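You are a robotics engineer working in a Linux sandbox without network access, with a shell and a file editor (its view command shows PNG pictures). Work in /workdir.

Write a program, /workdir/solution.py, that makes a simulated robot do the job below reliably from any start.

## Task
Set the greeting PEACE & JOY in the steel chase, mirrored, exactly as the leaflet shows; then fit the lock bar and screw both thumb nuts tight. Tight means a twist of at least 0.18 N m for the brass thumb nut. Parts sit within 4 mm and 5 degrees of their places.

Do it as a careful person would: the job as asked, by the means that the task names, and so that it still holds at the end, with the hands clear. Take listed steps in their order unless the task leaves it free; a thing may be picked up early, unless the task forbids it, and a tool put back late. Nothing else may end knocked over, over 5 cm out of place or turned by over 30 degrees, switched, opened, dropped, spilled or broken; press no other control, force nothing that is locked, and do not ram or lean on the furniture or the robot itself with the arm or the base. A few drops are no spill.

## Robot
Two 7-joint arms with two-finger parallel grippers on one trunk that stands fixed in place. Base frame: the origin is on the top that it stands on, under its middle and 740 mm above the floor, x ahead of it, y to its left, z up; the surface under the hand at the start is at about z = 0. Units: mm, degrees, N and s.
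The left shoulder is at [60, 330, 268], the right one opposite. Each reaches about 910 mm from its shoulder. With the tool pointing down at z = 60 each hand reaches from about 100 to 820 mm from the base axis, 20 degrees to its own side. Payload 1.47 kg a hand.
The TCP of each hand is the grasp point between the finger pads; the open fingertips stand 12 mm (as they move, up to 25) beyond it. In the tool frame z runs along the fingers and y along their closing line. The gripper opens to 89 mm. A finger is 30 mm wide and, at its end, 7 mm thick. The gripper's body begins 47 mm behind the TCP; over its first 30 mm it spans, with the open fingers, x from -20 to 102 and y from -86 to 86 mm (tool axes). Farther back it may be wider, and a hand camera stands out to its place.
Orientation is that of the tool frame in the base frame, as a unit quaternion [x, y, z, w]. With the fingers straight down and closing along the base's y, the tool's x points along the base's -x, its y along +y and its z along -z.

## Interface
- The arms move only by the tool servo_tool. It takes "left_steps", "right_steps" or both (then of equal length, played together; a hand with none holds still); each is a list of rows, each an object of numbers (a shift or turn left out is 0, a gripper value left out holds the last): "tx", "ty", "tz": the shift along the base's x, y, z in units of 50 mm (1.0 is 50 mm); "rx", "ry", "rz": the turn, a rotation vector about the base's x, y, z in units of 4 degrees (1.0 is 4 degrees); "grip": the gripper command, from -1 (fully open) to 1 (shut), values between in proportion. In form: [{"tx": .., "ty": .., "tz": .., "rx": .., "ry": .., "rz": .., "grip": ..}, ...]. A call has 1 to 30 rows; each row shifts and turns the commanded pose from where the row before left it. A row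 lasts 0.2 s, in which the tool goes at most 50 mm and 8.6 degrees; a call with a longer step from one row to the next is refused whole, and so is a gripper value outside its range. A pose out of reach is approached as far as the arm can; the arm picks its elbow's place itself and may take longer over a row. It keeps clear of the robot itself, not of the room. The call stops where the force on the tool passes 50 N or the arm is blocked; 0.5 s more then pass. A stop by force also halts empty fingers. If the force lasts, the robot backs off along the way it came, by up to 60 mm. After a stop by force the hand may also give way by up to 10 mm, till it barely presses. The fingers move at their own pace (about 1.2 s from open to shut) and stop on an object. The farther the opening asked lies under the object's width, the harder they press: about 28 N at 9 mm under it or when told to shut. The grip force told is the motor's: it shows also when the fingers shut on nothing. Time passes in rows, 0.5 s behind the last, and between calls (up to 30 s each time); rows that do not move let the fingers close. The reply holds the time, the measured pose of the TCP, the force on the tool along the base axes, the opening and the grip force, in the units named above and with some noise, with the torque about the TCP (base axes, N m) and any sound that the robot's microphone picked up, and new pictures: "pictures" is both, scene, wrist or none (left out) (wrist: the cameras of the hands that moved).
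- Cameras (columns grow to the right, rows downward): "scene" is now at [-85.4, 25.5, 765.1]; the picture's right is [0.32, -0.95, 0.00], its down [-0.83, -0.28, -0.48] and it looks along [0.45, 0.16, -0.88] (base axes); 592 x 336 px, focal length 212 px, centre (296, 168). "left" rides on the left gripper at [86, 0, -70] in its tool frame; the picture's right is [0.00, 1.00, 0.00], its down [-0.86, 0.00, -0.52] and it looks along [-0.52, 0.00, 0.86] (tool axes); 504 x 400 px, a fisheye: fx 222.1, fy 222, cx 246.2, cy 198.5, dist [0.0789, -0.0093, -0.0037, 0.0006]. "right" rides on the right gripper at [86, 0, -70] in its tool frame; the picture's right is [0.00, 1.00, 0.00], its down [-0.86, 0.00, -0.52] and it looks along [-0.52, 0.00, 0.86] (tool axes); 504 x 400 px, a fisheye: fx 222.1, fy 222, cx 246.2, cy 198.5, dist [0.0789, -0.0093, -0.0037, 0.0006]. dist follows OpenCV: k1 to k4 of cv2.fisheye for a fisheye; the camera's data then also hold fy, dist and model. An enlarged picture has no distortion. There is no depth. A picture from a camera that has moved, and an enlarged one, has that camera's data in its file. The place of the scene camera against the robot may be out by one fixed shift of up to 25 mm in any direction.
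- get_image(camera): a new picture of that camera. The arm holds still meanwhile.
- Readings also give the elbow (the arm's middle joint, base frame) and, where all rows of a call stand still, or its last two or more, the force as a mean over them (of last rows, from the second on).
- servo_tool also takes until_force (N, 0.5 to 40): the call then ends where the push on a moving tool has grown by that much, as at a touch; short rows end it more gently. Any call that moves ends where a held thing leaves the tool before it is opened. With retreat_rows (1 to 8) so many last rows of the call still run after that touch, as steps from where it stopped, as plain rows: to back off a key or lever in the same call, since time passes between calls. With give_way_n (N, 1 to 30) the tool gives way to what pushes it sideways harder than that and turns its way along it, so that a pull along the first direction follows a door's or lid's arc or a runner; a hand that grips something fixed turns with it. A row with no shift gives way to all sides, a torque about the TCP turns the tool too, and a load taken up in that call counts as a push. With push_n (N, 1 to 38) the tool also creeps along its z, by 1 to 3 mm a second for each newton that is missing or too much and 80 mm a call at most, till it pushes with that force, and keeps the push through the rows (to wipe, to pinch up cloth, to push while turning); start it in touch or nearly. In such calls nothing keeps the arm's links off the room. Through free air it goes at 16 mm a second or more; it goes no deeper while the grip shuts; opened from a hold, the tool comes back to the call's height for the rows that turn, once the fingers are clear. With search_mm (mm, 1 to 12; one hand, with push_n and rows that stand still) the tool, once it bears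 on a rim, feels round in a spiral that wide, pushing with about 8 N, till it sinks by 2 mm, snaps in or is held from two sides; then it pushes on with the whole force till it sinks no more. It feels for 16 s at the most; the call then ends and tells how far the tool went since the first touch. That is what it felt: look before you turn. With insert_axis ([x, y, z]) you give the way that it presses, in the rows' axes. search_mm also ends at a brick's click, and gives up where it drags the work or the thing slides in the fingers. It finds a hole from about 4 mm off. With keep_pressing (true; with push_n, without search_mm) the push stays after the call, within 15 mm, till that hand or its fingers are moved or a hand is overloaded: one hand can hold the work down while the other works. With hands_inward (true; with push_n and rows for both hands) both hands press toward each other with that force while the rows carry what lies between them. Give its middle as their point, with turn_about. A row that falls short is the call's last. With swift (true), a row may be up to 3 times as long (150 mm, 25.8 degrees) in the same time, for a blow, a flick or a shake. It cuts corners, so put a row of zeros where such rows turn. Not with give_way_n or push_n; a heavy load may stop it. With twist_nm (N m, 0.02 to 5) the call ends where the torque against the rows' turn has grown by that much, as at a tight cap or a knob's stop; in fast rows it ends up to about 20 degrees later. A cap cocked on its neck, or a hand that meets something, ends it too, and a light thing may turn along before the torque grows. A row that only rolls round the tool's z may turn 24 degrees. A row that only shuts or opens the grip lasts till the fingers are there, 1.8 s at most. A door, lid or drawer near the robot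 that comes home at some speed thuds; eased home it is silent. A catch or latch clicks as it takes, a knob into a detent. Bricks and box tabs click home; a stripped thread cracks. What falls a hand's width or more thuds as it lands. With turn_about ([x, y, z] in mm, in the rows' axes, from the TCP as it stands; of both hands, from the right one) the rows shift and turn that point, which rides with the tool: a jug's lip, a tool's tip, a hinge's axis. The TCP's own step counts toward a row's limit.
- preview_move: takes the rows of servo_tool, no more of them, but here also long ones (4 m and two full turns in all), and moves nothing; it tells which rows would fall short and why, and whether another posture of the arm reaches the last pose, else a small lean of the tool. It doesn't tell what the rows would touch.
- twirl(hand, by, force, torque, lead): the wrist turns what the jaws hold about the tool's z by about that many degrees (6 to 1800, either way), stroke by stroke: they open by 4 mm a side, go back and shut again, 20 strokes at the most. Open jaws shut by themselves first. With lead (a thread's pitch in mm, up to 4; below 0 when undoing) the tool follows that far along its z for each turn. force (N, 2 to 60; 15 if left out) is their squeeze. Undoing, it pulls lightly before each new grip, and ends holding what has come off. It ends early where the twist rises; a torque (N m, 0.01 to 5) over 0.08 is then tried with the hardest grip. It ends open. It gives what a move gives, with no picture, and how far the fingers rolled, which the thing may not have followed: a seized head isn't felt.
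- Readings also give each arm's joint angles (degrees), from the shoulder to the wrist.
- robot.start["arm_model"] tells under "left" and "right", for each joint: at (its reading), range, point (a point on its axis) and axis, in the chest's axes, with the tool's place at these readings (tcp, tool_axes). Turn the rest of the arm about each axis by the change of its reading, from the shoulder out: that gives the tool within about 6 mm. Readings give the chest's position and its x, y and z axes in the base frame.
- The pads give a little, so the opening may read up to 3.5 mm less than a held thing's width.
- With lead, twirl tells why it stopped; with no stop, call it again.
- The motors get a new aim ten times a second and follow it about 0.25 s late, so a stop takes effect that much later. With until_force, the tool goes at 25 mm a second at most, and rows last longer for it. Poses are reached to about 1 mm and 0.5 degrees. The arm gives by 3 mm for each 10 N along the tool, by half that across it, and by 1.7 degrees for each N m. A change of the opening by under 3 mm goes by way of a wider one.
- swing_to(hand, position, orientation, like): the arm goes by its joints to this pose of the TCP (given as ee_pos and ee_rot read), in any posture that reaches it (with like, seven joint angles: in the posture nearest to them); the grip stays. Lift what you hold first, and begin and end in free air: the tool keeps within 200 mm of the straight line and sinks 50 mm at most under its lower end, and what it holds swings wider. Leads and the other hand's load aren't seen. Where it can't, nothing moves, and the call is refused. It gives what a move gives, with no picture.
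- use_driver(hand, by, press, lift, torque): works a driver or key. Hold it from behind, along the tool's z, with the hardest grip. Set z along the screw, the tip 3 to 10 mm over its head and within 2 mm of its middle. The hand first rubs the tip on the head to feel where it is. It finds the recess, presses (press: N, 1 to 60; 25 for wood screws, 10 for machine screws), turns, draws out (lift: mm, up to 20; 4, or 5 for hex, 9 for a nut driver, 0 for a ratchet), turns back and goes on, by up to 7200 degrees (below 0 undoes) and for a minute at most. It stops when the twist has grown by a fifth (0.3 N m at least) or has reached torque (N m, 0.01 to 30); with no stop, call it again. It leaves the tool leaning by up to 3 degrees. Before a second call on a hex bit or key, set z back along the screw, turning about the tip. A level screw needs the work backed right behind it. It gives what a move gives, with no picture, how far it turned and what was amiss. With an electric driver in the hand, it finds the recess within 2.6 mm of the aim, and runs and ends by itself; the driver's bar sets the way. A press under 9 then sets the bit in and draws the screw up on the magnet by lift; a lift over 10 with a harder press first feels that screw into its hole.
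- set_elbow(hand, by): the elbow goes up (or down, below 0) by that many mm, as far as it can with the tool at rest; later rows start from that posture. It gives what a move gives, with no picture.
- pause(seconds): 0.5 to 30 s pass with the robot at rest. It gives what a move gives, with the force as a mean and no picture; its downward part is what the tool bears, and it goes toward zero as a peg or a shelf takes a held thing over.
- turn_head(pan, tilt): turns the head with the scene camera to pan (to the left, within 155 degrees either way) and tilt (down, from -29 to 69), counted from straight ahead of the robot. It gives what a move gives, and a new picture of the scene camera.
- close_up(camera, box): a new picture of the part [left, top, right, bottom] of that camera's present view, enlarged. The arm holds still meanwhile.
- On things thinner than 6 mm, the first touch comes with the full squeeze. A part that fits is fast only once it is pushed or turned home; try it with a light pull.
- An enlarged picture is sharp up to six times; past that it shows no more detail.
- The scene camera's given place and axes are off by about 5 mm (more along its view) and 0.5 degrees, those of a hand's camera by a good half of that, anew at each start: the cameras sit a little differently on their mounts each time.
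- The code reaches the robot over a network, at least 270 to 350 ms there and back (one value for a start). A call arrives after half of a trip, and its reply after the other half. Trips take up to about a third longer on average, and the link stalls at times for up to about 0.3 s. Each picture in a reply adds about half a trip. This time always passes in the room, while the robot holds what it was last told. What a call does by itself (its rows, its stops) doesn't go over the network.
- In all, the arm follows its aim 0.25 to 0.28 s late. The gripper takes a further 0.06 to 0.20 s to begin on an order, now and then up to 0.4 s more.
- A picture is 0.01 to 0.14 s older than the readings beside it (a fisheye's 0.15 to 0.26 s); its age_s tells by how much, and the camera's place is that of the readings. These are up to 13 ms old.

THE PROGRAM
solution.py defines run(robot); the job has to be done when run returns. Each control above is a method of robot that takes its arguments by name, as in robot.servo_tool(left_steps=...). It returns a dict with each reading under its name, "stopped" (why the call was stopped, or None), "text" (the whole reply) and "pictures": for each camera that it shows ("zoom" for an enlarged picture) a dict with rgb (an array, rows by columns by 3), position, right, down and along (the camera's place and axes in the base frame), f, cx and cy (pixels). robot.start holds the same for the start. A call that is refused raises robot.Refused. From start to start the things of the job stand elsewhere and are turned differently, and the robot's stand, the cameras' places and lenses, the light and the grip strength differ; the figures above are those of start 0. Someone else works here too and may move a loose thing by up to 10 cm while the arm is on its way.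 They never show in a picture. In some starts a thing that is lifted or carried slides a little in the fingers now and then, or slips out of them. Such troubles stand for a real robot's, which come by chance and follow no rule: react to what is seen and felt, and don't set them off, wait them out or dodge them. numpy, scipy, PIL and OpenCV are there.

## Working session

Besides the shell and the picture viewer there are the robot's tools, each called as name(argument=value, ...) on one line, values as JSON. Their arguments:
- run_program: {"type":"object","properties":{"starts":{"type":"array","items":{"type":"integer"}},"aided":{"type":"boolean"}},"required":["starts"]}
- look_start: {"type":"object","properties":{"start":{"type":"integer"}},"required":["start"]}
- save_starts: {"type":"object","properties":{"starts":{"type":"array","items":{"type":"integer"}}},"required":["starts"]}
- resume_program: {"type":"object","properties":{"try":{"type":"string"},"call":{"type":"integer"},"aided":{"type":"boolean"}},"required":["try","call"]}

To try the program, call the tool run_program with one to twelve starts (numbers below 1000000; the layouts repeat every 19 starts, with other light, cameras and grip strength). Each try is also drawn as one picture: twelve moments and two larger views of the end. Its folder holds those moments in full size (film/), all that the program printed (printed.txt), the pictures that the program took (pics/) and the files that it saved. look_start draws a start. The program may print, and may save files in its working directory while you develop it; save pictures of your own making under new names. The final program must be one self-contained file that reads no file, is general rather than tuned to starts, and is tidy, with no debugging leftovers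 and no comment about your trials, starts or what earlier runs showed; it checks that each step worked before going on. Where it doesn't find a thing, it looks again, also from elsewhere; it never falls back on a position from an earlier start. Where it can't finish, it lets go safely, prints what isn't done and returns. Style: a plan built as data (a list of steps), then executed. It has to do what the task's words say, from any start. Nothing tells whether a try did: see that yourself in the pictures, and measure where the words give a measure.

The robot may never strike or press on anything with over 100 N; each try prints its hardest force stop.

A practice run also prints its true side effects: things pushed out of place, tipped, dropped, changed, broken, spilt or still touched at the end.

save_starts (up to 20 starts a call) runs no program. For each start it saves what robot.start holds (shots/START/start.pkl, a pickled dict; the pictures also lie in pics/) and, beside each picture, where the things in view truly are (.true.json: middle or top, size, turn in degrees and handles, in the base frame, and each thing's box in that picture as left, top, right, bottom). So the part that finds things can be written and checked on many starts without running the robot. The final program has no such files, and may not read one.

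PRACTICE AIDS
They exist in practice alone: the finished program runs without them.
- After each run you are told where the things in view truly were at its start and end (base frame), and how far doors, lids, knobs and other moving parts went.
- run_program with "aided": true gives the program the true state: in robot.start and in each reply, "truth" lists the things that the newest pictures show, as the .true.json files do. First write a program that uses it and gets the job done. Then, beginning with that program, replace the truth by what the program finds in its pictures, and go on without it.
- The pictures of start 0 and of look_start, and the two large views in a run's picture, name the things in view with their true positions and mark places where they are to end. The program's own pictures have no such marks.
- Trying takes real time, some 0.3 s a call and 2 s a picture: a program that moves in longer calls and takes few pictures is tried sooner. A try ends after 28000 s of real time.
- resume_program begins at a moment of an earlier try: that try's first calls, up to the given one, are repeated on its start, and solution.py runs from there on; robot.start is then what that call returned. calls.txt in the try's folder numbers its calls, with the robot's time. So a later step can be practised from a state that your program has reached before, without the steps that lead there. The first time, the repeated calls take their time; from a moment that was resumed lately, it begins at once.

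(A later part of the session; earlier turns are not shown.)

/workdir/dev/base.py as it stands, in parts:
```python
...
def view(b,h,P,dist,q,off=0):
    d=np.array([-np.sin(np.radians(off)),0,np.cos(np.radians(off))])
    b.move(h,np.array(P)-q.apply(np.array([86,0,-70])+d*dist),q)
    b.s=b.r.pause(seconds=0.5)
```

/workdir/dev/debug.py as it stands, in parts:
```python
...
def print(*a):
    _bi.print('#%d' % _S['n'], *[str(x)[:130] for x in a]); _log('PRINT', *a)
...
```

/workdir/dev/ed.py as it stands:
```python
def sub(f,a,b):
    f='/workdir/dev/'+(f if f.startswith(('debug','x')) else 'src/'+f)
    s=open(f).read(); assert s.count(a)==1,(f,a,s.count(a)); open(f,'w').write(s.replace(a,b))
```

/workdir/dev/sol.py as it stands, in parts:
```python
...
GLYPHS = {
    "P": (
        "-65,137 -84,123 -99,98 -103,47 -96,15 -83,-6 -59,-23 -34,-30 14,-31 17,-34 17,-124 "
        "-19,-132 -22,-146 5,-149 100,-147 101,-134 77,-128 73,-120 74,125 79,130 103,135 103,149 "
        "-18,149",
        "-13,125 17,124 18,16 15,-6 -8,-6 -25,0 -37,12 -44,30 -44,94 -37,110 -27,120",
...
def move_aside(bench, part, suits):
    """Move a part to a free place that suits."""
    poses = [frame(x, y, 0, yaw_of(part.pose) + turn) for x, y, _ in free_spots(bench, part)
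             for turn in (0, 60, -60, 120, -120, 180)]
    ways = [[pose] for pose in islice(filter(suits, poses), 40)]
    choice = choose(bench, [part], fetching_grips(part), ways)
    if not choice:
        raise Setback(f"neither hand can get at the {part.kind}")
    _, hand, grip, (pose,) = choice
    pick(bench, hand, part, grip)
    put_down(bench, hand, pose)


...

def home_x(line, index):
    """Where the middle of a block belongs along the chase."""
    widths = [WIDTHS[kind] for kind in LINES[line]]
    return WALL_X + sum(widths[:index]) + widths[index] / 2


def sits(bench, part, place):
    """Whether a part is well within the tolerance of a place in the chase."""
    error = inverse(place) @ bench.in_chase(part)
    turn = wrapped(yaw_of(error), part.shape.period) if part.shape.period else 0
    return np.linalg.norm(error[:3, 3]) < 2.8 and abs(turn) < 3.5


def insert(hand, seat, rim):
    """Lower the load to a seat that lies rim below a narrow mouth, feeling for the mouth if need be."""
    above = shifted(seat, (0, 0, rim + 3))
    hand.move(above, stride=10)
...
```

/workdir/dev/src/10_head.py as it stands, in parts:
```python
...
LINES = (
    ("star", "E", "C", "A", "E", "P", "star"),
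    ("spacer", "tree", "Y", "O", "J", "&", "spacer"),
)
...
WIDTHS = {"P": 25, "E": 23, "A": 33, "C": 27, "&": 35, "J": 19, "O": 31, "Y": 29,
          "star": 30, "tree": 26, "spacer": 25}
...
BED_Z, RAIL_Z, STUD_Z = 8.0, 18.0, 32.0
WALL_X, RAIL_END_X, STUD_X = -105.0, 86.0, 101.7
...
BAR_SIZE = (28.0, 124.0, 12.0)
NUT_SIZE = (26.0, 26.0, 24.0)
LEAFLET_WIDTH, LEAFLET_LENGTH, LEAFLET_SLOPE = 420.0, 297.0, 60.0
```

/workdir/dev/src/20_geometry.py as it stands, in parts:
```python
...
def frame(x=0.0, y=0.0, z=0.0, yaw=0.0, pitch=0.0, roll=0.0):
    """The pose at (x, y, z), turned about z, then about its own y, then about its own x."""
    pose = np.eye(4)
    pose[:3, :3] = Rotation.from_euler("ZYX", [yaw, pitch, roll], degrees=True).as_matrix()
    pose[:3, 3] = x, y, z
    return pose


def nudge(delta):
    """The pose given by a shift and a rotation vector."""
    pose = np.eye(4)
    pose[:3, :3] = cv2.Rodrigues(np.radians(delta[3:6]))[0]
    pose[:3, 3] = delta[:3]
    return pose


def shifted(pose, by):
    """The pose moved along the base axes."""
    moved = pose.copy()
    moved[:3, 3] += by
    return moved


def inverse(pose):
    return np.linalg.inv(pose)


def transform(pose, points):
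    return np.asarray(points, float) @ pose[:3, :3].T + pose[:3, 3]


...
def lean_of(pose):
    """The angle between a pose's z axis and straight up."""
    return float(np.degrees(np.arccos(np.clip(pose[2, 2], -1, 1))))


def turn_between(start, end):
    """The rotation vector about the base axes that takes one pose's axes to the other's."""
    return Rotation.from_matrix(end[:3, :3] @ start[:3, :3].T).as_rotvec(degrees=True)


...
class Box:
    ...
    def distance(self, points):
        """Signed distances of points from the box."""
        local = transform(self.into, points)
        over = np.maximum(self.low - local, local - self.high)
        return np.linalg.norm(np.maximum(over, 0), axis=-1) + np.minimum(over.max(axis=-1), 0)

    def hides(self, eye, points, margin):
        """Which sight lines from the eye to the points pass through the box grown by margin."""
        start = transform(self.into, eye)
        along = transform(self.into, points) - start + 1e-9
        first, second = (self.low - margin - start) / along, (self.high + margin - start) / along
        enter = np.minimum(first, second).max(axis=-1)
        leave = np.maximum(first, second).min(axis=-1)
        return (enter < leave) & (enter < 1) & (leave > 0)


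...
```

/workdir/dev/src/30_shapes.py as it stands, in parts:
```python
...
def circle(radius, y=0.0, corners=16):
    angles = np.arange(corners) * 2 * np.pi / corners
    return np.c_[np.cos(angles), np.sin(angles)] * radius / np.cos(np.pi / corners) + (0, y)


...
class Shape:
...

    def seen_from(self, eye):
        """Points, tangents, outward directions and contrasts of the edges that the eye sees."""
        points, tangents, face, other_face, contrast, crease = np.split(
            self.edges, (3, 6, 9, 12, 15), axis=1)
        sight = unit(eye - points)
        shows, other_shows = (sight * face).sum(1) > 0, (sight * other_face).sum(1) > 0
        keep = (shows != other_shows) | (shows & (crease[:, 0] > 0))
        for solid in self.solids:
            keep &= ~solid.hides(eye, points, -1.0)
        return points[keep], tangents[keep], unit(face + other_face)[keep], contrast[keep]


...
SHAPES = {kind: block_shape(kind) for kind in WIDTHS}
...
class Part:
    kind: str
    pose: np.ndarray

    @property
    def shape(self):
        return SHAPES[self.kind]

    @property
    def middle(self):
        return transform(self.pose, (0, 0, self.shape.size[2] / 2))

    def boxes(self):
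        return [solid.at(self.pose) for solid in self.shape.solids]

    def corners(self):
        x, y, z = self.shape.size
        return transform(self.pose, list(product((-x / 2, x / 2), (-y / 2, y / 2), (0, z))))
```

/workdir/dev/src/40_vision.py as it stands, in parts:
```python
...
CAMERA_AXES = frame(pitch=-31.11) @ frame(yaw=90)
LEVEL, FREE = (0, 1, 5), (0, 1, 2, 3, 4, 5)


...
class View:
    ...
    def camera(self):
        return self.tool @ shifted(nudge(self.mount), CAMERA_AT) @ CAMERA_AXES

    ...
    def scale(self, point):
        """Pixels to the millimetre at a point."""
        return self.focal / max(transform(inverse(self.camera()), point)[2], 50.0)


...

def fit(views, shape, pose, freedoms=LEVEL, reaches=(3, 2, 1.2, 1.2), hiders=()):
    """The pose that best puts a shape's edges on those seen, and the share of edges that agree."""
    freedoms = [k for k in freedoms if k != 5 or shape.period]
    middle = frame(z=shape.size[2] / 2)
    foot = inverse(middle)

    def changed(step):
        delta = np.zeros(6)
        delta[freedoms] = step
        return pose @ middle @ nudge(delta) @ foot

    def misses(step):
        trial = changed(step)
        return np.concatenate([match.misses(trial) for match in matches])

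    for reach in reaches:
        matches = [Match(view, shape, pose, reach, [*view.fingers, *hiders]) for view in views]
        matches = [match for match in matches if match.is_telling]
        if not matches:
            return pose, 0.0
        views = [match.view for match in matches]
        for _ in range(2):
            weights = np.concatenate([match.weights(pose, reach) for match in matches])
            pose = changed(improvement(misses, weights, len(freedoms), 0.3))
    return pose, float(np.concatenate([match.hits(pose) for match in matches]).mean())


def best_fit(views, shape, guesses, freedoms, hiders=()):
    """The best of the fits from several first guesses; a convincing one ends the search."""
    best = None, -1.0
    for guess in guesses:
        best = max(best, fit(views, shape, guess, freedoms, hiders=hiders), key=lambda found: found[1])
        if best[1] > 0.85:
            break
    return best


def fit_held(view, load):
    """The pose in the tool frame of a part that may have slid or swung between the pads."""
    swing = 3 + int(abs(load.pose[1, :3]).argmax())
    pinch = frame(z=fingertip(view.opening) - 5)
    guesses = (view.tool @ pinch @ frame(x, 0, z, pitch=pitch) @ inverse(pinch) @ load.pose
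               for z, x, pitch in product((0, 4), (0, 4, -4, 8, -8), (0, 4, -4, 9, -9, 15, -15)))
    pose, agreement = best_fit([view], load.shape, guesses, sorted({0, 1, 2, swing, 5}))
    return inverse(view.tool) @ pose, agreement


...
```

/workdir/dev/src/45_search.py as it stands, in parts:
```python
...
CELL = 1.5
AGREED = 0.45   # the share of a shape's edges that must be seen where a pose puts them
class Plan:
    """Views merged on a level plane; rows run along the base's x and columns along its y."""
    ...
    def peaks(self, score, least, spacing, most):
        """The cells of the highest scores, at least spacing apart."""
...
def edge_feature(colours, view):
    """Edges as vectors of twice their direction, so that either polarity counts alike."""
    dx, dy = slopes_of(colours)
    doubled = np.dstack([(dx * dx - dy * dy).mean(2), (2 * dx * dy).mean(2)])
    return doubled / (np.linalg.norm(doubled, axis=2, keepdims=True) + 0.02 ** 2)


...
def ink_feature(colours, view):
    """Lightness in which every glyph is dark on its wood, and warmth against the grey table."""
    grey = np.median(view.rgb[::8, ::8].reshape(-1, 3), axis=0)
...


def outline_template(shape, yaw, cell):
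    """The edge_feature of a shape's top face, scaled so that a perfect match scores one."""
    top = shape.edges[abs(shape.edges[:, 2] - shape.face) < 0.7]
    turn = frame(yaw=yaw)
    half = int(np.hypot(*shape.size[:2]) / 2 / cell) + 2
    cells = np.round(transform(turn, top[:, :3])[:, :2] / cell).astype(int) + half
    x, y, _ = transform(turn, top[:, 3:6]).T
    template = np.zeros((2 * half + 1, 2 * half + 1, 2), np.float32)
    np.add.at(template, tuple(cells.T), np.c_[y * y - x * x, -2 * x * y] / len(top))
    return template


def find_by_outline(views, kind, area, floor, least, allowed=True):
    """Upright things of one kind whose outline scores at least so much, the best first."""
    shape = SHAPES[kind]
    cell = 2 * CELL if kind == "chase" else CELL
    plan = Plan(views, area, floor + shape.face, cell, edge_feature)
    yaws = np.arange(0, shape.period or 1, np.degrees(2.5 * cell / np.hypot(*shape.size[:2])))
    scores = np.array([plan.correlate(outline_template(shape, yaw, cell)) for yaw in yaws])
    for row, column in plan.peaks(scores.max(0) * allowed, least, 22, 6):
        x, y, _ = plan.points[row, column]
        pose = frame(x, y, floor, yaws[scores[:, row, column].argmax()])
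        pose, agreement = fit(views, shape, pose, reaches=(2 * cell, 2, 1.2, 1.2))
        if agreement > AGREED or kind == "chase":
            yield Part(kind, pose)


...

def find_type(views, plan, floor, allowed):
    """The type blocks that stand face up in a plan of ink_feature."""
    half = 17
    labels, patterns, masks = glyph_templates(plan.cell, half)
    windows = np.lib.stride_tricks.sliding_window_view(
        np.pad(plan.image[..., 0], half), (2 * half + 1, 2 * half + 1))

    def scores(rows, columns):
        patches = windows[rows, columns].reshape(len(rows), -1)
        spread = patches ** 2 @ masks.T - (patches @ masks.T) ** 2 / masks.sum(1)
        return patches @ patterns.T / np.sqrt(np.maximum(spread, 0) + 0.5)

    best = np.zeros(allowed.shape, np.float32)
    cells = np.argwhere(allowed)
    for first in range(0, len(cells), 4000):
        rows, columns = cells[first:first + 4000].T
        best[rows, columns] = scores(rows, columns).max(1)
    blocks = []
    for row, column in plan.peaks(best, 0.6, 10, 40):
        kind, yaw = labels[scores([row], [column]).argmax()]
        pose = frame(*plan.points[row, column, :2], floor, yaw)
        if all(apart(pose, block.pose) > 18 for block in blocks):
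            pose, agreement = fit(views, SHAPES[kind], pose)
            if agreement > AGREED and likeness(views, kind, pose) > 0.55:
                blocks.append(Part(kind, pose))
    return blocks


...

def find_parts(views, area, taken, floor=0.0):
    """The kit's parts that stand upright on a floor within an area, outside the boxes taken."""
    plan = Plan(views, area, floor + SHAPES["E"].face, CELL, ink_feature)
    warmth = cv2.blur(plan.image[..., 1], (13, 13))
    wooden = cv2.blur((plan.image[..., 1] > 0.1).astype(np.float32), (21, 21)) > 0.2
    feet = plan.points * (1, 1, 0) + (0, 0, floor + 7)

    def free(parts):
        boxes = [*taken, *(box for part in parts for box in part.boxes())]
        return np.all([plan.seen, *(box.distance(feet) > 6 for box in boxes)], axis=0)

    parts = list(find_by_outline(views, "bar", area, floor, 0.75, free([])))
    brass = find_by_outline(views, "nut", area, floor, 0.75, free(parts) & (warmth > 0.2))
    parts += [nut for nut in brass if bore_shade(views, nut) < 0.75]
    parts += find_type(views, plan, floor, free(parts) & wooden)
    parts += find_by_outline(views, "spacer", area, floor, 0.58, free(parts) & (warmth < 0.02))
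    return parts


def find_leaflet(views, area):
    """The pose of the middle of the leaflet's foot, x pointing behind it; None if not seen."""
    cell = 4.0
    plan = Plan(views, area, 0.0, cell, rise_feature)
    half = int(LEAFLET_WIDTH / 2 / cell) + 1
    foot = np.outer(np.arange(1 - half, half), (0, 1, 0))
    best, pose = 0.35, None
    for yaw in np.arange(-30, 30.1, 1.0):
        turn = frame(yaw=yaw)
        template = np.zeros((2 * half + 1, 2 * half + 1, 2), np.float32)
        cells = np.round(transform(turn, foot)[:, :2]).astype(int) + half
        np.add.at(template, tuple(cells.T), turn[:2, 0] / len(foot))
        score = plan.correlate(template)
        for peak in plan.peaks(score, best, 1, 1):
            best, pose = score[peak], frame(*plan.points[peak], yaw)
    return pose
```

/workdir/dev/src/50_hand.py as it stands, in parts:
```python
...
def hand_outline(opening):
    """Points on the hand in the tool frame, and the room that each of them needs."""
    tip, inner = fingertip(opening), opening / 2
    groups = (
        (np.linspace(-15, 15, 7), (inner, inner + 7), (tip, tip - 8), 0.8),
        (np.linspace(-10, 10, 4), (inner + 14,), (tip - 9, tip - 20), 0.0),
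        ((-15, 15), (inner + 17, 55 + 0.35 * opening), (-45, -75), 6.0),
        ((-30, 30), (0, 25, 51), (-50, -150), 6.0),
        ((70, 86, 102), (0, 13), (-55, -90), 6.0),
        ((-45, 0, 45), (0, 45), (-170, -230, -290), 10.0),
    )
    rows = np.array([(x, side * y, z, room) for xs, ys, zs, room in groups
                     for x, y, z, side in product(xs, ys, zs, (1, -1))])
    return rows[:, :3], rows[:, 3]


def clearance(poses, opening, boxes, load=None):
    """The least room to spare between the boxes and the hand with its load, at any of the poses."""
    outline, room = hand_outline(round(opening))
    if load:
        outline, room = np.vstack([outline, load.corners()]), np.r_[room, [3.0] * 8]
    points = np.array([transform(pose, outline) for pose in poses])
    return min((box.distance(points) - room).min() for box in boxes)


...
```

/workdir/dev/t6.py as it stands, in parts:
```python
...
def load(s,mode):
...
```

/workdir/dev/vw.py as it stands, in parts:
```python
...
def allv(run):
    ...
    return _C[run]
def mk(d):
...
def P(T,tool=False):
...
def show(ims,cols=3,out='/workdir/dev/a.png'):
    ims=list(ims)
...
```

```bash
cd /workdir; tail -12 runs/011_start9/out.txt | cut -c1-250; awk '/== fit the lock/,0' runs/011_start3/out.txt | grep -v "travel\.\|pick\." | cut -c1-260
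```

```text
#63 t84 R pick.move [3] (166.2 5.1 60.6|-123.5 0.1 0.1)  w 44.9 F [0.3, -0.7, -0.4] J3 29 EY -291  
#64 t84 R settle.move [1] (167.0 4.4 57.2|-123.5 0.1 0.1)  w 44.9 F [0.2, -0.2, -0.2] J3 29 EY -292  
#65 t86 R pick.feel [6, 3.0] (167.1 2.8 34.7|-124.1 -0.3 -0.2)  w 44.9 F [0.6, 0.3, 0.2] J3 29 EY -272  
   v66 sees ['star'] (167.9 6.0 0.0|-123.9 0.0 0.0) d (0.7 -0.1 0.0|-0.1 0.0 0.0) a 0.80 
#67 t89 R pick.grip [1] (167.2 3.0 35.1|-124.1 -0.2 -0.1)  w 36.1 F [0.9, -0.2, 0.3] J3 29 EY -276  
#68 t90 R pick.move [3] (167.4 2.4 76.8|-124.1 -0.3 -0.2) load (222.0 -163.4 41.7|-57.0 -0.1 -0.1) w 36.1 F [1.0, -0.3, 0.0] J3 29 EY -309  
#70 t94 R travel.move [8] (241.1 321.7 80.1|-66.7 0.1 -0.1) load (-43.1 27.2 45.0|0.3 0.3 0.0) w 36.1 F [0.9, -0.5, 0.1] J3 27 EY -92  
   v71 fit_held star d (-0.9 1.1 0.7|-0.3 -0.4 0.0) a 0.87
   v71 track_chase ['chase'] (230.1 273.8 0.0|-67.2 0.0 0.0) d (-0.3 -0.7 0.0|-0.4 0.0 0.0) a 0.54 
#72 t95 R insert.move [3] (243.0 324.0 60.2|-67.4 0.3 0.1) load (-45.4 31.4 25.8|-0.3 0.1 0.2) w 19.8 F [3.2, 0.5, 5.7] J3 26 EY -88  
PRINT set star as block 1 of line 1: the star slipped out of the fingers
#73 t96 R draw_back.move [3] (242.4 324.9 62.5|-67.4 0.4 0.4)  w 0.2 F [-0.3, 0.2, 0.5] J3 26 EY -92 STOP stopped in row 1 (right hand): the held thing left the tool 
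== fit the lock bar cpu 19
   v498 sees ['bar'] (429.9 296.1 0.0|-13.3 0.0 0.0) d (-0.1 -0.7 0.0|-0.1 0.0 0.0) a 0.92 
   v501 sees ['bar'] (429.9 296.4 0.0|-13.3 0.0 0.0) d (-0.1 0.3 0.0|-0.0 0.0 0.0) a 0.97 
   v507 fit_held bar d (0.7 -0.6 -0.5|-0.3 0.0 -0.3) a 0.82
   v507 track_chase [] (276.6 220.6 0.0|-105.9 0.0 0.0) d (-0.4 0.0 0.0|-0.0 0.0 0.0) a 0.88 
#508 t671 L insert.move [1] (248.0 122.1 63.3|164.3 0.2 0.4) load (102.8 -0.7 34.6|0.1 -0.3 -0.3) w 28.0 F [0.2, -0.4, -0.6] J3 22 EY 336  
#509 t672 L settle.move [1] (249.1 123.5 62.9|164.2 0.7 0.1) load (101.0 0.3 34.2|0.1 0.0 0.2) w 28.0 F [-0.1, -0.3, -1.8] J3 22 EY 338  
#510 t673 L settle.move [1] (249.8 122.2 63.6|163.7 0.4 -0.3) load (101.8 1.2 34.9|-0.4 0.4 -0.1) w 28.0 F [-0.6, 0.0, -1.8] J3 22 EY 338  
#511 t674 L settle.move [1] (248.9 123.2 63.4|164.2 0.3 0.4) load (101.5 -0.0 34.7|0.1 -0.3 -0.2) w 28.0 F [0.7, 0.9, -0.8] J3 22 EY 336  
#512 t676 L insert.feel [7, 3.0] (248.2 123.0 57.1|164.3 0.7 0.1) load (101.7 -0.4 28.4|0.1 0.0 0.2) w 28.0 F [0.8, -0.3, -0.7] J3 23 EY 333  
#513 t678 L release.grip [1] (248.0 123.2 56.8|164.3 0.7 0.1)  w 37.1 F [0.2, 0.2, -0.3] J3 23 EY 333  
#514 t679 L draw_back.move [3] (247.6 122.6 121.9|164.2 0.8 0.1)  w 37.1 F [0.2, 0.5, -0.6] J3 20 EY 370  
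   v515 sees ['bar'] (248.1 122.8 8.0|-105.3 0.0 0.0) d (0.2 -0.1 0.0|0.5 0.0 0.0) a 0.94 in chase (101.9 -0.6 8.0|0.6 0.0 0.0)
#516 t681 L fit_bar.grip [1] (247.8 122.3 122.3|164.1 0.7 0.1)  w 4.7 F [1.1, 0.2, 0.0] J3 20 EY 372  
#517 t683 L fit_bar.move [3] (248.3 117.8 72.4|164.3 -0.3 0.2)  w 4.7 F [-0.3, 0.3, 0.1] J3 22 EY 336  
#518 t687 L fit_bar.feel [15, 6] (247.4 119.1 44.6|164.1 0.2 -0.1)  w 0.0 F [0.9, -0.4, 0.3] J3 24 EY 322 STOP stopped in row 15 (left hand): touch 
#519 t688 L draw_back.move [3] (246.9 119.0 110.1|164.3 0.2 -0.1)  w 4.4 F [-0.6, -0.3, 0.4] J3 21 EY 359  
== put the upper thumb nut on its stud cpu 19
   v526 sees ['nut'] (408.9 166.0 0.0|0.0 0.0 0.0) d (-1.0 0.6 0.0|0.0 0.0 0.0) a 0.88 
#528 t698 L settle.move [1] (409.0 165.5 61.9|89.8 0.2 0.3)  w 35.3 F [-0.2, -0.3, -0.5] J3 -1 EY 303  
   v530 sees ['nut'] (409.4 165.5 0.0|0.0 0.0 0.0) d (0.5 -0.5 0.0|0.0 0.0 0.0) a 0.90 
   v536 fit_held nut d (-1.1 -0.4 -0.0|-0.0 0.3 0.0) a 0.92
   v536 track_chase [] (276.2 220.7 0.0|-105.8 0.0 0.0) d (0.0 -0.4 0.0|0.1 0.0 0.0) a 0.90 
#537 t711 L insert.move [1] (286.3 111.8 75.3|-15.2 0.2 -0.0) load (102.1 39.7 35.4|-89.8 0.0 -0.0) w 26.1 F [1.5, -0.1, -0.7] J3 1 EY 338  
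#538 t712 L settle.move [1] (287.0 112.2 75.1|-15.2 0.2 -0.1) load (101.6 40.3 35.2|-89.8 0.1 0.1) w 26.1 F [0.6, -0.2, -1.5] J3 1 EY 338  
#539 t714 L insert.feel [8, 3.0] (287.8 111.3 70.8|-15.2 0.3 -0.0) load (102.2 41.2 30.9|-89.8 -0.1 -0.0) w 26.1 F [0.2, 0.9, -1.6] J3 1 EY 339 STOP stopped in row 6 (left hand): touch 
#540 t716 L insert.feel [5, 8] (288.0 111.3 66.7|-15.2 0.2 -0.0) load (102.1 41.4 26.8|-89.8 0.0 -0.0) w 26.1 F [0.1, -0.5, -0.8] J3 1 EY 331  
#541 t717 L <lambda>.start_nut [3, 5] (287.8 111.8 66.2|-15.2 0.4 0.1) load (101.6 41.0 26.3|-89.8 -0.1 -0.1) w 25.7 F [-2.5, 3.6, 4.0] J3 1 EY 332  
#542 t719 L release.grip [1] (287.7 111.9 66.2|-15.2 0.3 -0.0)  w 34.8 F [-0.2, 0.0, 0.7] J3 1 EY 332  
== screw the upper thumb nut tight cpu 20
   v543 sees ['nut'] (287.1 111.9 26.1|164.3 0.0 0.0) d (0.9 0.2 0.1|0.0 0.0 0.0) a 0.91 in chase (101.7 40.1 26.1|-89.8 0.0 0.0)
#544 t720 L settle.move [1] (288.1 111.1 64.9|-15.2 0.3 -0.0)  w 34.8 F [-0.3, 0.1, -0.2] J3 1 EY 328  
#545 t722 L settle.move [1] (287.3 111.9 65.6|-15.7 -0.5 -0.1)  w 34.8 F [-0.2, 0.0, 0.0] J3 1 EY 334  
#546 t783 L <lambda>.tighten_nut [1800, 0.3, 1.0] (286.8 112.6 62.9|-26.5 -0.7 -1.0)  w 40.1 F [1.1, 0.1, -0.6] J3 -4 EY 338  fingers rolled: 910.0 | strokes: 6
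   v547 sees ['nut'] (287.3 111.6 23.5|164.3 0.0 0.0) d (-0.3 0.2 -0.1|0.0 0.0 0.0) a 0.90 in chase (102.0 40.4 23.5|-89.8 0.0 0.0)
#548 t784 L settle.move [1] (287.0 112.3 62.7|-26.3 0.1 0.3)  w 40.1 F [0.4, 0.5, 0.2] J3 -3 EY 332  
#549 t785 L settle.move [1] (287.6 110.7 63.9|-26.5 0.0 -0.4)  w 40.1 F [0.3, -0.4, -0.2] J3 -3 EY 332  
#550 t786 L settle.move [1] (287.5 111.0 63.8|-26.3 -0.2 0.1)  w 40.1 F [0.8, 0.4, 1.2] J3 -3 EY 332  
#551 t848 L <lambda>.tighten_nut [1800, 0.3, 1.0] (287.5 112.0 60.3|-26.2 -0.4 -0.5)  w 38.8 F [0.5, -0.2, -0.9] J3 -2 EY 332  fingers rolled: 900.0 | strokes: 6
   v552 sees ['nut'] (287.3 111.8 21.0|164.3 0.0 0.0) d (0.0 -0.2 -0.0|0.0 0.0 0.0) a 0.90 in chase (101.8 40.4 21.0|-89.8 0.0 0.0)
#553 t850 L settle.move [1] (287.5 111.3 61.8|-26.2 -0.0 0.4)  w 38.8 F [0.5, 0.2, -0.3] J3 -2 EY 329  
#554 t904 L <lambda>.tighten_nut [1800, 0.3, 1.0] (287.3 111.7 59.3|115.8 -0.1 -0.1)  w 39.5 F [-0.5, -0.5, 0.3] J3 16 EY 317 STOP the twist at the wrist rose to the torque asked for fingers rolled: 397.0 | strokes: 6
#555 t906 L draw_back.move [3] (286.9 112.4 122.9|115.8 0.0 -0.2)  w 39.5 F [0.0, 0.0, 0.4] J3 14 EY 353  
   v556 sees ['nut'] (287.0 111.8 19.9|164.3 0.0 0.0) d (0.4 0.1 -0.1|0.0 0.0 0.0) a 0.91 in chase (101.9 40.1 19.9|-89.8 0.0 0.0)
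== put the lower thumb nut on its stud cpu 20
   v562 sees ['nut'] (446.9 79.5 0.0|0.0 0.0 0.0) d (-0.8 0.5 0.0|0.0 0.0 0.0) a 0.88 
#564 t915 L settle.move [1] (447.1 79.0 62.6|60.1 0.2 -0.3)  w 34.7 F [-0.2, 0.3, 0.8] J3 6 EY 271  
#565 t916 L settle.move [1] (447.2 79.5 60.4|60.1 -0.1 0.1)  w 34.7 F [0.4, 0.2, -0.4] J3 6 EY 270  
#566 t917 L settle.move [1] (446.4 79.8 62.6|59.6 -0.1 0.1)  w 34.7 F [0.1, 0.7, 0.1] J3 6 EY 271  
   v568 sees ['nut'] (447.5 79.8 0.0|0.0 0.0 0.0) d (0.5 0.3 0.0|0.0 0.0 0.0) a 0.93 
   v574 fit_held nut d (-0.5 -0.5 0.1|0.0 0.7 0.0) a 0.95
   v574 track_chase [] (276.1 220.5 0.0|-105.8 0.0 0.0) d (0.2 -0.0 0.0|-0.0 0.0 0.0) a 0.74 
#575 t929 L insert.move [2] (207.5 132.2 72.7|43.9 0.7 -0.6) load (102.3 -40.7 33.4|-30.2 0.2 0.3) w 23.9 F [-0.7, 0.8, -0.7] J3 15 EY 389  
#576 t931 L settle.move [1] (207.2 132.2 74.4|43.9 1.0 0.0) load (102.4 -41.4 35.1|-30.2 -0.1 -0.3) w 23.9 F [-0.4, -0.5, -0.3] J3 14 EY 389  
#577 t932 L settle.move [1] (208.7 133.2 74.1|44.4 1.3 -0.4) load (101.3 -40.1 34.8|-29.8 -0.4 0.1) w 23.9 F [0.4, -0.3, -0.6] J3 14 EY 386  
#578 t933 L settle.move [1] (208.0 132.2 73.6|44.3 0.7 -0.6) load (102.2 -40.2 34.3|-29.9 0.1 0.3) w 23.9 F [-0.2, 0.0, -0.9] J3 15 EY 386  
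#579 t935 L insert.feel [7, 3.0] (209.5 132.3 71.1|44.0 0.6 -0.3) load (101.5 -39.0 31.8|-30.1 0.3 -0.0) w 23.9 F [0.6, 0.1, 0.7] J3 15 EY 384 STOP stopped in row 5 (left hand): touch 
#580 t936 L insert.feel [5, 8] (209.6 132.1 70.8|44.0 0.4 0.0) load (101.4 -38.9 31.6|-30.1 0.5 -0.3) w 23.9 F [-1.0, 1.5, 0.2] J3 15 EY 381 STOP stopped in row 3 (left hand): touch 
#581 t940 L start_nut.insert [3, 6, 3] (209.0 133.2 65.1|44.0 0.6 -0.1) load (100.7 -39.7 25.8|-30.1 0.3 -0.2) w 23.9 F [-0.7, 0.2, 0.8] J3 15 EY 378 STOP stopped in row 3 (left hand): it sank and bears again, or is held from two sides the left tool went since
#582 t941 L insert.move [2] (208.8 133.7 66.7|44.0 0.5 -0.3) load (100.3 -40.0 27.4|-30.1 0.4 -0.0) w 23.9 F [-0.4, 0.7, -1.0] J3 15 EY 379  
#583 t942 L insert.feel [2, 3.0] (208.7 133.8 67.0|44.0 0.5 -0.3) load (100.2 -40.1 27.7|-30.1 0.4 -0.0) w 23.9 F [1.2, -1.1, 0.2] J3 15 EY 379  
#584 t944 L <lambda>.start_nut [3, 5] (208.7 133.5 65.2|44.0 0.4 -0.2) load (100.5 -40.0 25.9|-30.1 0.4 -0.1) w 23.9 F [-0.2, -0.7, 5.3] J3 15 EY 377  
#585 t945 L release.grip [1] (208.6 133.6 65.1|44.0 0.4 -0.2)  w 32.3 F [-0.4, -0.2, 0.2] J3 15 EY 377  
== screw the lower thumb nut tight cpu 20
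   v586 sees ['nut'] (210.1 134.8 26.1|-136.0 0.0 0.0) d (0.0 0.0 0.1|0.0 0.0 0.0) a 0.91 in chase (100.5 -40.1 26.1|-30.1 0.0 0.0)
#587 t947 L settle.move [1] (210.4 134.7 63.0|44.2 -0.1 0.2)  w 32.3 F [-0.3, 0.3, -0.3] J3 15 EY 374  
#588 t948 L settle.move [1] (209.0 134.8 66.2|44.0 0.0 -0.4)  w 32.3 F [-0.8, 0.7, 0.1] J3 15 EY 383  
#589 t949 L settle.move [1] (210.0 135.6 65.9|44.0 -0.1 0.2)  w 32.3 F [-0.5, -0.2, 0.8] J3 15 EY 381  
#590 t1013 L <lambda>.tighten_nut [1800, 0.3, 1.0] (209.5 134.6 63.2|-76.6 0.7 0.3)  w 37.6 F [0.2, 0.1, 0.0] J3 -49 EY 465  fingers rolled: 1020.0 | strokes: 7
   v591 sees ['nut'] (209.9 133.8 22.9|-136.0 0.0 0.0) d (0.8 0.6 -0.8|0.0 0.0 0.0) a 0.93 in chase (101.5 -40.0 22.9|-30.1 0.0 0.0)
#592 t1014 L settle.move [1] (209.6 134.7 63.2|-76.6 -0.0 0.2)  w 37.6 F [0.4, 0.5, 0.3] J3 -49 EY 466  
#593 t1015 L settle.move [1] (209.2 133.6 62.0|-76.6 0.1 0.1)  w 37.6 F [-0.6, -0.7, 0.8] J3 -51 EY 472  
#594 t1016 L settle.move [1] (210.3 133.2 62.9|-76.6 -0.0 0.2)  w 37.6 F [0.2, 0.2, -0.7] J3 -53 EY 471  
#595 t1079 L <lambda>.tighten_nut [1800, 0.3, 1.0] (209.7 134.4 60.6|-76.9 0.0 -0.2)  w 37.6 F [-0.5, -0.5, -0.7] J3 -52 EY 469  fingers rolled: 900.0 | strokes: 6
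   v596 sees ['nut'] (209.9 133.9 20.5|-136.0 0.0 0.0) d (0.0 -0.1 0.1|0.0 0.0 0.0) a 0.89 in chase (101.5 -40.0 20.5|-30.1 0.0 0.0)
#597 t1115 L <lambda>.tighten_nut [1800, 0.3, 1.0] (210.1 134.9 59.6|45.2 0.4 0.2)  w 37.6 F [-0.8, -0.1, 0.4] J3 -16 EY 409 STOP the twist at the wrist rose to the torque asked for fingers rolled: 289.0 | strokes: 4
#598 t1117 L draw_back.move [3] (211.9 133.9 125.9|45.2 0.4 0.2)  w 37.6 F [0.3, 0.1, 1.0] J3 -14 EY 463  
   v599 sees ['nut'] (209.4 134.2 20.3|-136.0 0.0 0.0) d (0.1 -0.6 0.3|0.0 0.0 0.0) a 0.97 in chase (101.3 -40.6 20.3|-30.1 0.0 0.0)
== take the hands clear cpu 20
PRINT Done: the greeting is set and locked.
```

View /workdir/runs/011_start3/film.png

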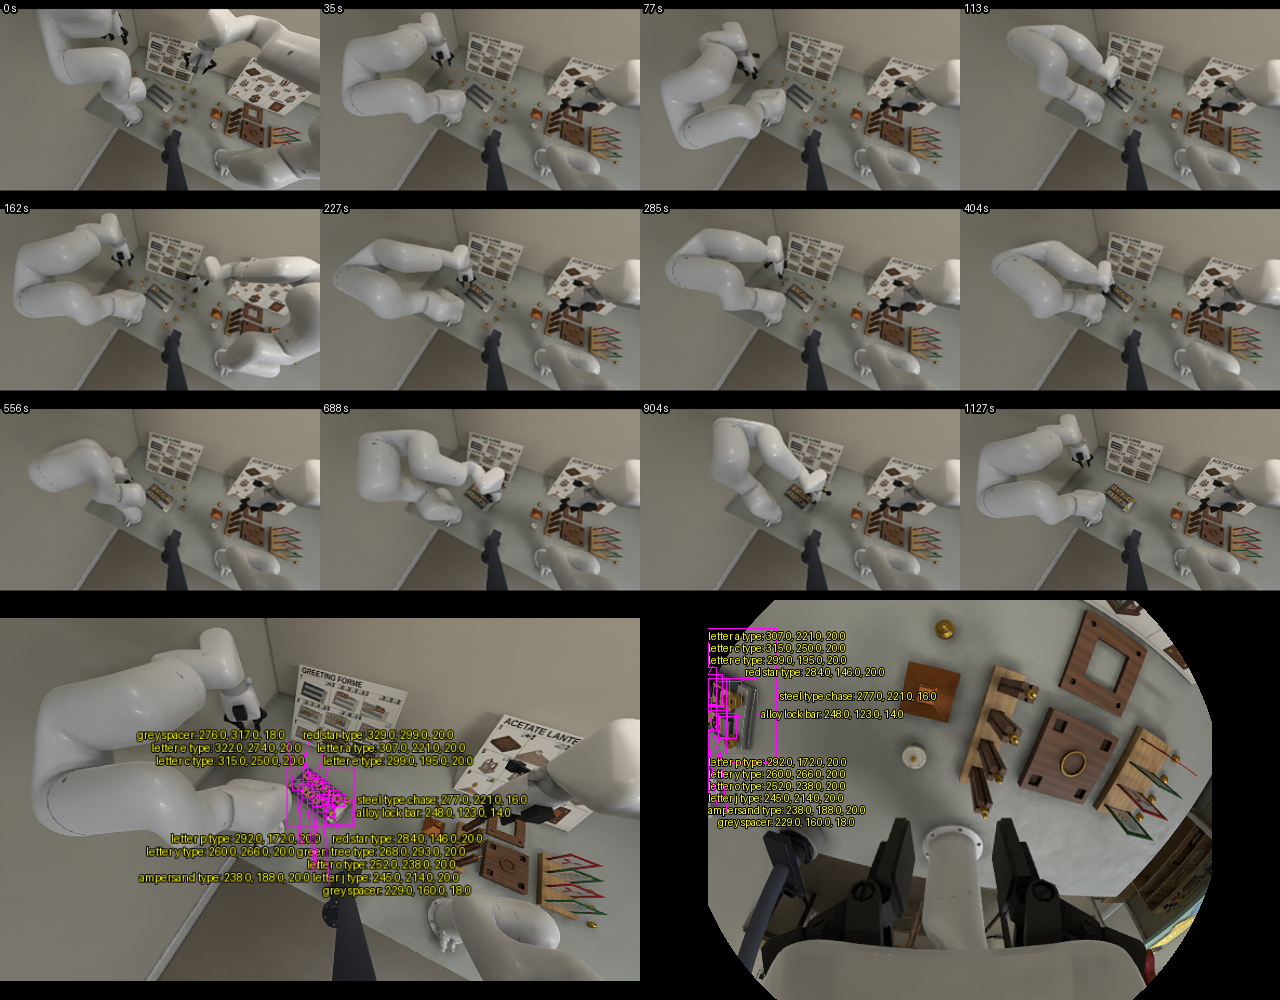

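```bash
cd /workdir/dev && cp -r src src_v1 && python3 - <<'E'
from ed import sub
sub('10_head.py','''NUT_SIZE = (26.0, 26.0, 24.0)
''','''NUT_SIZE = (26.0, 26.0, 24.0)
BAR_TOP, THREAD_Z = BED_Z + BAR_SIZE[2], 26.0   # a nut rests at THREAD_Z till it is turned
''')
s=open('src/10_head.py').read()
s+='''

def home_x(line, index):
    """Where the middle of a block belongs along the chase."""
    widths = [WIDTHS[kind] for kind in LINES[line]]
    return WALL_X + sum(widths[:index]) + widths[index] / 2


def leeway(line, index):
    """How far short of home a block may stay and still leave room to put the next one in."""
    kind, *following = LINES[line][index:]
    if not following:
        return 0.0
    return RAIL_END_X + 4 - WIDTHS[following[0]] - WIDTHS[kind] / 2 - home_x(line, index)

'''
open('src/10_head.py','w').write(s)
sub('20_geometry.py','''    def hides(self, eye, points, margin):
        """Which sight lines from the eye to the points pass through the box grown by margin."""
''','''    def crossing(self, eye, points, margin=0.0):
        """At what share of the way from the eye to each point the box, grown by margin, begins."""
''')
sub('20_geometry.py','''        return (enter < leave) & (enter < 1) & (leave > 0)
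''','''        return np.where((enter < leave) & (leave > 0), enter, np.inf)

    def hides(self, eye, points, margin):
        return self.crossing(eye, points, margin) < 1


# A box standing on each of its six faces, upright first, and the 24 turns that keep it square.
FACES_DOWN = [frame(), frame(pitch=90), frame(pitch=-90), frame(roll=90), frame(roll=-90),
              frame(roll=180)]
SQUARE_TURNS = [frame(yaw=yaw) @ face for face in FACES_DOWN for yaw in range(0, 360, 90)]
''')
sub('30_shapes.py','''    def seen_from(self, eye):''','''    @property
    def middle(self):
        return np.array([0, 0, self.size[2] / 2])

    @property
    def core(self):
        """The middle of what can be gripped: a block without its glyph, a nut's head."""
        return (self.solids[0].low + self.solids[0].high) / 2

    def turned(self, turn):
        """A turn made about the core, as a pose in the shape's own frame."""
        return frame(*self.core) @ turn @ frame(*-self.core)

    def seen_from(self, eye):''')
sub('30_shapes.py','''        return transform(self.pose, (0, 0, self.shape.size[2] / 2))
''','''        return transform(self.pose, self.shape.middle)

    @property
    def stands_on_table(self):
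        return lean_of(self.pose) < 5 and self.pose[2, 3] < 3

    def align_with(self, pose):
        """Of the poses in which the part looks as it does, take the one turned least from a pose."""
        yaws = (0, 180) if self.shape.period == 180 else (0,)
        rolls = (0, 180) if self.kind in ("spacer", "bar") else (0,)
        alike = [self.pose @ self.shape.turned(frame(yaw=yaw, roll=roll))
                 for yaw, roll in product(yaws, rolls)]
        self.pose = min(alike, key=lambda same: np.linalg.norm(turn_between(same, pose)))
''')
sub('40_vision.py','''def fit(views, shape, pose, freedoms=LEVEL, reaches=(3, 2, 1.2, 1.2), hiders=()):
    """The pose that best puts a shape's edges on those seen, and the share of edges that agree."""
    freedoms = [k for k in freedoms if k != 5 or shape.period]
    middle = frame(z=shape.size[2] / 2)
    foot = inverse(middle)

    def changed(step):
        delta = np.zeros(6)
        delta[freedoms] = step
        return pose @ middle @ nudge(delta) @ foot
''','''def fit(views, shape, pose, freedoms=LEVEL, reaches=(3, 2, 1.2, 1.2), hiders=()):
    """The pose that best puts a shape's edges on those seen, and the share of edges that agree."""

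    def changed(step):
        middle = transform(pose, shape.middle)
        return shifted(nudge(step @ freedoms) @ shifted(pose, -middle), middle)
''')
sub('40_vision.py','''LEVEL, FREE = (0, 1, 5), (0, 1, 2, 3, 4, 5)
''','''
# The ways in which a fit may move a thing: rows of shift and turn in the base's axes.
FREE = np.eye(6)
LEVEL, UPRIGHT = FREE[[0, 1, 5]], FREE[[0, 1, 2, 5]]
''')
sub('40_vision.py','''    swing = 3 + int(abs(load.pose[1, :3]).argmax())
''','''    freedoms = np.kron(np.eye(2), view.tool[:3, :3].T)[[0, 1, 2, 4, 5]]
''')
sub('40_vision.py','''guesses, sorted({0, 1, 2, swing, 5}))''','''guesses, freedoms)''')
sub('40_vision.py','''def best_fit(views, shape, guesses, freedoms, hiders=()):''','''def best_fit(views, shape, guesses, freedoms):''')
sub('40_vision.py','''fit(views, shape, guess, freedoms, hiders=hiders), key''','''fit(views, shape, guess, freedoms), key''')
sub('45_search.py','''def find_parts(views, area, taken, floor=0.0):
    """The kit's parts that stand upright on a floor within an area, outside the boxes taken."""
    plan = Plan(views, area, floor + SHAPES["E"].face''','''def find_parts(views, area, taken):
    """The kit's parts that stand upright on the table within an area, outside the boxes taken."""
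    plan = Plan(views, area, SHAPES["E"].face''')
s=open('src/45_search.py').read()
for a,b in (('(0, 0, floor + 7)','(0, 0, 7)'),('area, floor, ','area, '),('plan, floor, ','plan, '),('floor + shape.face','shape.face'),('frame(x, y, floor,','frame(x, y, 0,'),(':2], floor, yaw',':2], 0, yaw')): s=s.replace(a,b)
assert 'floor' not in s
s=s.replace('''def find_leaflet(''','''def find_warm_spots(views, area, taken):
    """Where something of the colour of wood or brass lies outside the boxes taken."""
    plan = Plan(views, area, 12.0, 2 * CELL, ink_feature)
    warm = cv2.blur((plan.image[..., 1] > 0.1).astype(np.float32), (7, 7))
    free = np.all([plan.seen, *(box.distance(plan.points) > 12 for box in taken)], axis=0)
    return [plan.points[cell] for cell in plan.peaks(warm * free, 0.5, 50, 3)]


def find_leaflet(''')
open('src/45_search.py','w').write(s)
sub('50_hand.py','''def clearance(poses, opening, boxes, load=None):
    """The least room to spare between the boxes and the hand with its load, at any of the poses."""
''','''def clearances(poses, opening, boxes, load=None):
    """The room to spare between the boxes and the hand with its load, at each of the poses."""
''')
sub('50_hand.py','''    return min((box.distance(points) - room).min() for box in boxes)
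''','''    return np.min([(box.distance(points) - room).min(axis=1) for box in boxes], axis=0)


def clearance(poses, opening, boxes, load=None):
    return clearances(poses, opening, boxes, load).min()
''')
sub('50_hand.py','(tip, tip - 8), 0.8)','(tip, tip - 8, tip - 16), 0.8)')
E
cat > src/47_fallen.py <<'E'


# ---------------------------------------------------------------------------------------------
# Vision: finding a fallen part, however it lies
# ---------------------------------------------------------------------------------------------

class Ground:
    """The heights of the known things round a point, on a grid of one millimetre."""

    def __init__(self, boxes, point, half=200):
        self.corner, sky = point[:2] - half, 1e5
        grid = np.dstack([*np.indices((2 * half, 2 * half)), np.zeros((2 * half, 2 * half))])
        tops = [box.crossing((*point[:2], sky), grid + (*self.corner, 0)) for box in boxes]
        heights = sky * (1 - np.minimum(np.min(tops, axis=0), 1))
        self.heights = cv2.erode(heights.astype(np.float32), np.ones((4, 4), np.uint8))

    def gaps(self, shape, poses):
        """How far a shape in each of the poses would have to sink to lie on the ground."""
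        x, y, z = np.moveaxis(poses[:, :3, :3] @ hull(shape).T + poses[:, :3, 3:], 1, 0)
        rows, columns = (np.clip(value - low, 0, len(self.heights) - 1).astype(int)
                         for value, low in zip((x, y), self.corner))
        return (z - self.heights[rows, columns]).min(axis=1)


@lru_cache(maxsize=None)
def hull(shape):
    """Points all over a shape's surface."""
    if not shape.period:
        rings = ((8, 0), (13, 12), (13, 24), (4, 24))
        return np.float32([(*corner, z) for radius, z in rings for corner in circle(radius, 0, 12)])
    body = shape.solids[0]
    steps = [np.linspace(low, high, int((high - low) / 11) + 2) for low, high in zip(body.low, body.high)]
    points = np.array(list(product(*steps)))
    relief = shape.edges[shape.edges[:, 2] > body.high[2] + 1, :3][::8]
    return np.float32([*points[body.distance(points) > -0.1], *relief])


class Evidence:
    """A view prepared for judging many poses of a part at once."""

    def __init__(self, view, boxes, point):
        self.view, self.scale = view, view.scale(point)
        rows, columns = np.indices(view.rgb.shape[:2])[:, ::2, ::2]
        rays = np.dstack([(np.dstack([columns, rows]) - view.centre) / view.focal, np.ones(rows.shape)])
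        eye, sights = view.camera()[:3, 3], transform(view.camera(), rays)
        depth = np.min([box.crossing(eye, sights) for box in (*boxes, *view.fingers)], axis=0)
        self.depth = cv2.resize(np.float32(np.minimum(depth, 1e4)), view.rgb.shape[1::-1],
                                interpolation=cv2.INTER_NEAREST)
        self.edges = edge_feature(cv2.GaussianBlur(view.rgb, (0, 0), 0.8), view)
        self.warm = np.float32(cv2.blur(ink_feature(view.rgb, view)[..., 1], (3, 3)) > 0.1)

    @lru_cache(maxsize=3)
    def maps(self, blur):
        edges = cv2.GaussianBlur(self.edges, (0, 0), blur * self.scale) * blur * self.scale
        edges /= np.maximum(np.linalg.norm(edges, axis=2, keepdims=True), 0.9)
        return np.float32(np.dstack([edges, self.depth]))

    def votes(self, kind, poses, blur):
        """For each pose, how many points of the outline are borne out and how many should show."""
        shape = SHAPES[kind]
        edges = shape.edges[shape.edges[:, 2] < shape.solids[0].high[2] - 0.45]
        edges = np.float32(edges[::max(len(edges) // 60, 1) if shape.period else 3])
        points, tangents, *faces = np.split(edges[:, :12], 4, axis=1)
        poses = np.float32(inverse(self.view.camera())) @ poses
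        turns, places = poses[:, :3, :3], poses[:, :3, 3:]
        eyes = -(turns * places).sum(axis=1)
        shows, other_shows = (eyes @ face.T > (face * points).sum(axis=1) for face in faces)

        def sampled(image, where):
            x, y, z = np.moveaxis(turns @ np.float32(where).T + places, 1, 0)
            pixels = [np.float32(middle + self.view.focal * value / z)
                      for middle, value in zip(self.view.centre.tolist(), (x, y))]
            return cv2.remap(image, *pixels, cv2.INTER_NEAREST), x / z, y / z, z

        seen, x, y, z = sampled(self.maps(blur), points)
        warm = sampled(self.warm, shape.core + 0.8 * (points - shape.core))[0]
        across, down, ahead = np.moveaxis(turns @ tangents.T, 1, 0)
        across, down = across - x * ahead, down - y * ahead
        borne = seen[..., 0] * (across ** 2 - down ** 2) - seen[..., 1] * 2 * across * down
        borne /= across ** 2 + down ** 2 + 1e-6
        borne -= 0.5 * (warm if kind in ("spacer", "bar") else 1 - warm)
        outline = (shows != other_shows) & (z < seen[..., 2] + 2)
        return np.array([(borne * outline).sum(axis=1), outline.sum(axis=1)])


def likely_poses(evidence, ground, kind, point, spread):
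    """Distinct poses in which a part could lie near a point, the best borne out first.

    Many are drawn at random; round after round the best of them are kept and scattered less.
    """
    shape, random = SHAPES[kind], np.random.default_rng()

    def scattered(poses, count, shift, tilt, yaw):
        poses = np.float32(poses)[random.integers(len(poses), size=count)]
        cores = poses[:, :3, :3] @ shape.core + poses[:, :3, 3]
        tilts = random.normal(size=(count, 3)) * (tilt, tilt, 0) * (random.random((count, 1)) < 0.7)
        yaws = random.normal(size=(count, 1)) * (0, 0, yaw)
        for turns in (tilts, yaws):
            poses[:, :3, :3] = Rotation.from_rotvec(turns, degrees=True).as_matrix() @ poses[:, :3, :3]
        poses[:, :3, 3] = cores + shift * random.normal(size=(count, 3)) - poses[:, :3, :3] @ shape.core
        poses[:, 2, 3] -= ground.gaps(shape, poses)
        return poses

    def best_distinct(batches, blur, most):
        votes = np.hstack([sum(view.votes(kind, batch, blur) for view in evidence) for batch in batches])
        poses = np.vstack(batches)[np.argsort(-votes[0] / (votes[1] + 20))[:10000]]
        axes = poses[:, :3, :3] * np.sqrt(shape.size)
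        marks = np.c_[poses[:, :3, :3] @ shape.core + poses[:, :3, 3],
                      (axes @ axes.transpose(0, 2, 1)).reshape(-1, 9)]
        left, kept = np.ones(len(poses), bool), []
        while left.any() and len(kept) < most:
            kept.append(left.argmax())
            left &= np.linalg.norm(marks - marks[kept[-1]], axis=1) > 4
        return poses[kept]

    poses = [frame(*point) @ face @ frame(*-shape.core) for face in FACES_DOWN]
    for batches, scatter, blur, most in ((20, (spread, 22, 180), 2.2, 500), (6, (3, 9, 9), 1.4, 120),
                                         (3, (1.5, 5, 5), 0.8, 30), (1, (0.8, 2.5, 2.5), 0.6, 8)):
        poses = best_distinct([scattered(poses, 20000, *scatter) for _ in range(batches)], blur, most)
    return np.float64(poses)


def find_fallen(views, kind, point, spread, boxes):
    """The pose of a part that lies in any way on the table or on the boxes; None if not seen."""
    shape, ground = SHAPES[kind], Ground(boxes, point)
    evidence = [Evidence(view, boxes, point) for view in views]
    sides = shape.solids[0].high - shape.solids[0].low
    alike = [shape.turned(turn) for turn in SQUARE_TURNS
             if kind in GLYPHS and np.allclose(abs(turn[:3, :3]) @ sides, sides, atol=5.5)]
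    best, found = AGREED, None
    for guess, turn in product(likely_poses(evidence, ground, kind, point, spread), alike or [frame()]):
        pose, agreement = fit(views, shape, guess @ turn, FREE, hiders=boxes)
        if agreement > best and abs(ground.gaps(shape, pose[None])[0]) < 5:
            best, found = agreement, pose
    return found
E
./build.sh -n; cat > q.py <<'E'
from vw import *
import time
run='011_start3'
A=allv(run); S=[mk(d) for d in A if d['n']<60 and d['f']<500]
d=[d for d in A if d['loose']][0]
loose=[Part(*x) for x in d['loose']]; chase=Part('chase',d['chase'])
for part in [loose[0],loose[1],loose[5],loose[-1]]:
    vs=sorted([v for v in S if v.shows(part.corners(),v.fingers).all()],key=lambda v:np.linalg.norm(v.camera()[:3,3]-part.middle))[:3]
    pt=part.middle+(12,-15,0)
    boxes=[b for p in loose+[chase] if p is not part for b in p.boxes() if b.distance(pt)<130]
    t=time.time(); g=Ground(boxes,pt); ev=[Evidence(v,boxes,pt) for v in vs]; t1=time.time()
    L=likely_poses(ev,g,part.kind,pt,22); t2=time.time()
    print(part.kind,len(vs),P(part.pose),'%.1f %.1f'%(t1-t,t2-t1)); print('  ',[P(p) for p in L[:3]])
    p=find_fallen(vs,part.kind,pt,22,boxes); print('  ->',p is not None and P(p),time.time()-t2)
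E
python3 q.py; nproc
```

```text
bar 3 (430.1 296.8 0.0|166.8 0.0 0.0) 0.5 6.7
   ['(433.0 296.1 17.5|168.3 -15.1 177.8)', '(433.2 296.9 16.6|166.1 -11.7 -178.1)', '(433.6 296.0 15.2|167.1 -12.3 179.5)']
  -> (432.7 296.0 18.6|-13.1 13.0 -179.9) 8.112289428710938
nut 3 (447.8 79.0 0.0|0.0 0.0 0.0) 0.4 10.6
   ['(454.7 76.2 3.9|32.3 -18.8 -22.6)', '(441.9 77.4 27.4|-130.3 24.4 -159.8)', '(460.6 87.5 6.9|-49.1 -7.3 57.0)']
  -> (457.2 78.2 0.8|-51.0 -19.3 19.2) 11.049214839935303
O 3 (170.3 38.1 0.0|56.7 0.0 0.0) 0.4 6.7
   ['(171.3 38.6 1.9|-122.3 4.2 2.3)', '(170.5 38.4 3.8|-121.2 -9.4 -4.3)', '(173.7 39.7 5.4|55.5 -14.6 -5.0)']
  -> (169.7 38.0 0.2|-123.3 -1.7 -0.9) 8.008771657943726
spacer 3 (397.7 408.9 0.0|75.1 0.0 0.0) 0.4 5.7
   ['(397.5 409.1 0.7|75.2 -0.4 -2.1)', '(428.0 342.2 36.6|-11.2 -21.0 -161.1)', '(404.4 407.3 27.0|76.9 0.9 -137.1)']
  -> (397.8 409.4 -0.4|75.3 -1.4 0.6) 6.283632278442383
2
```

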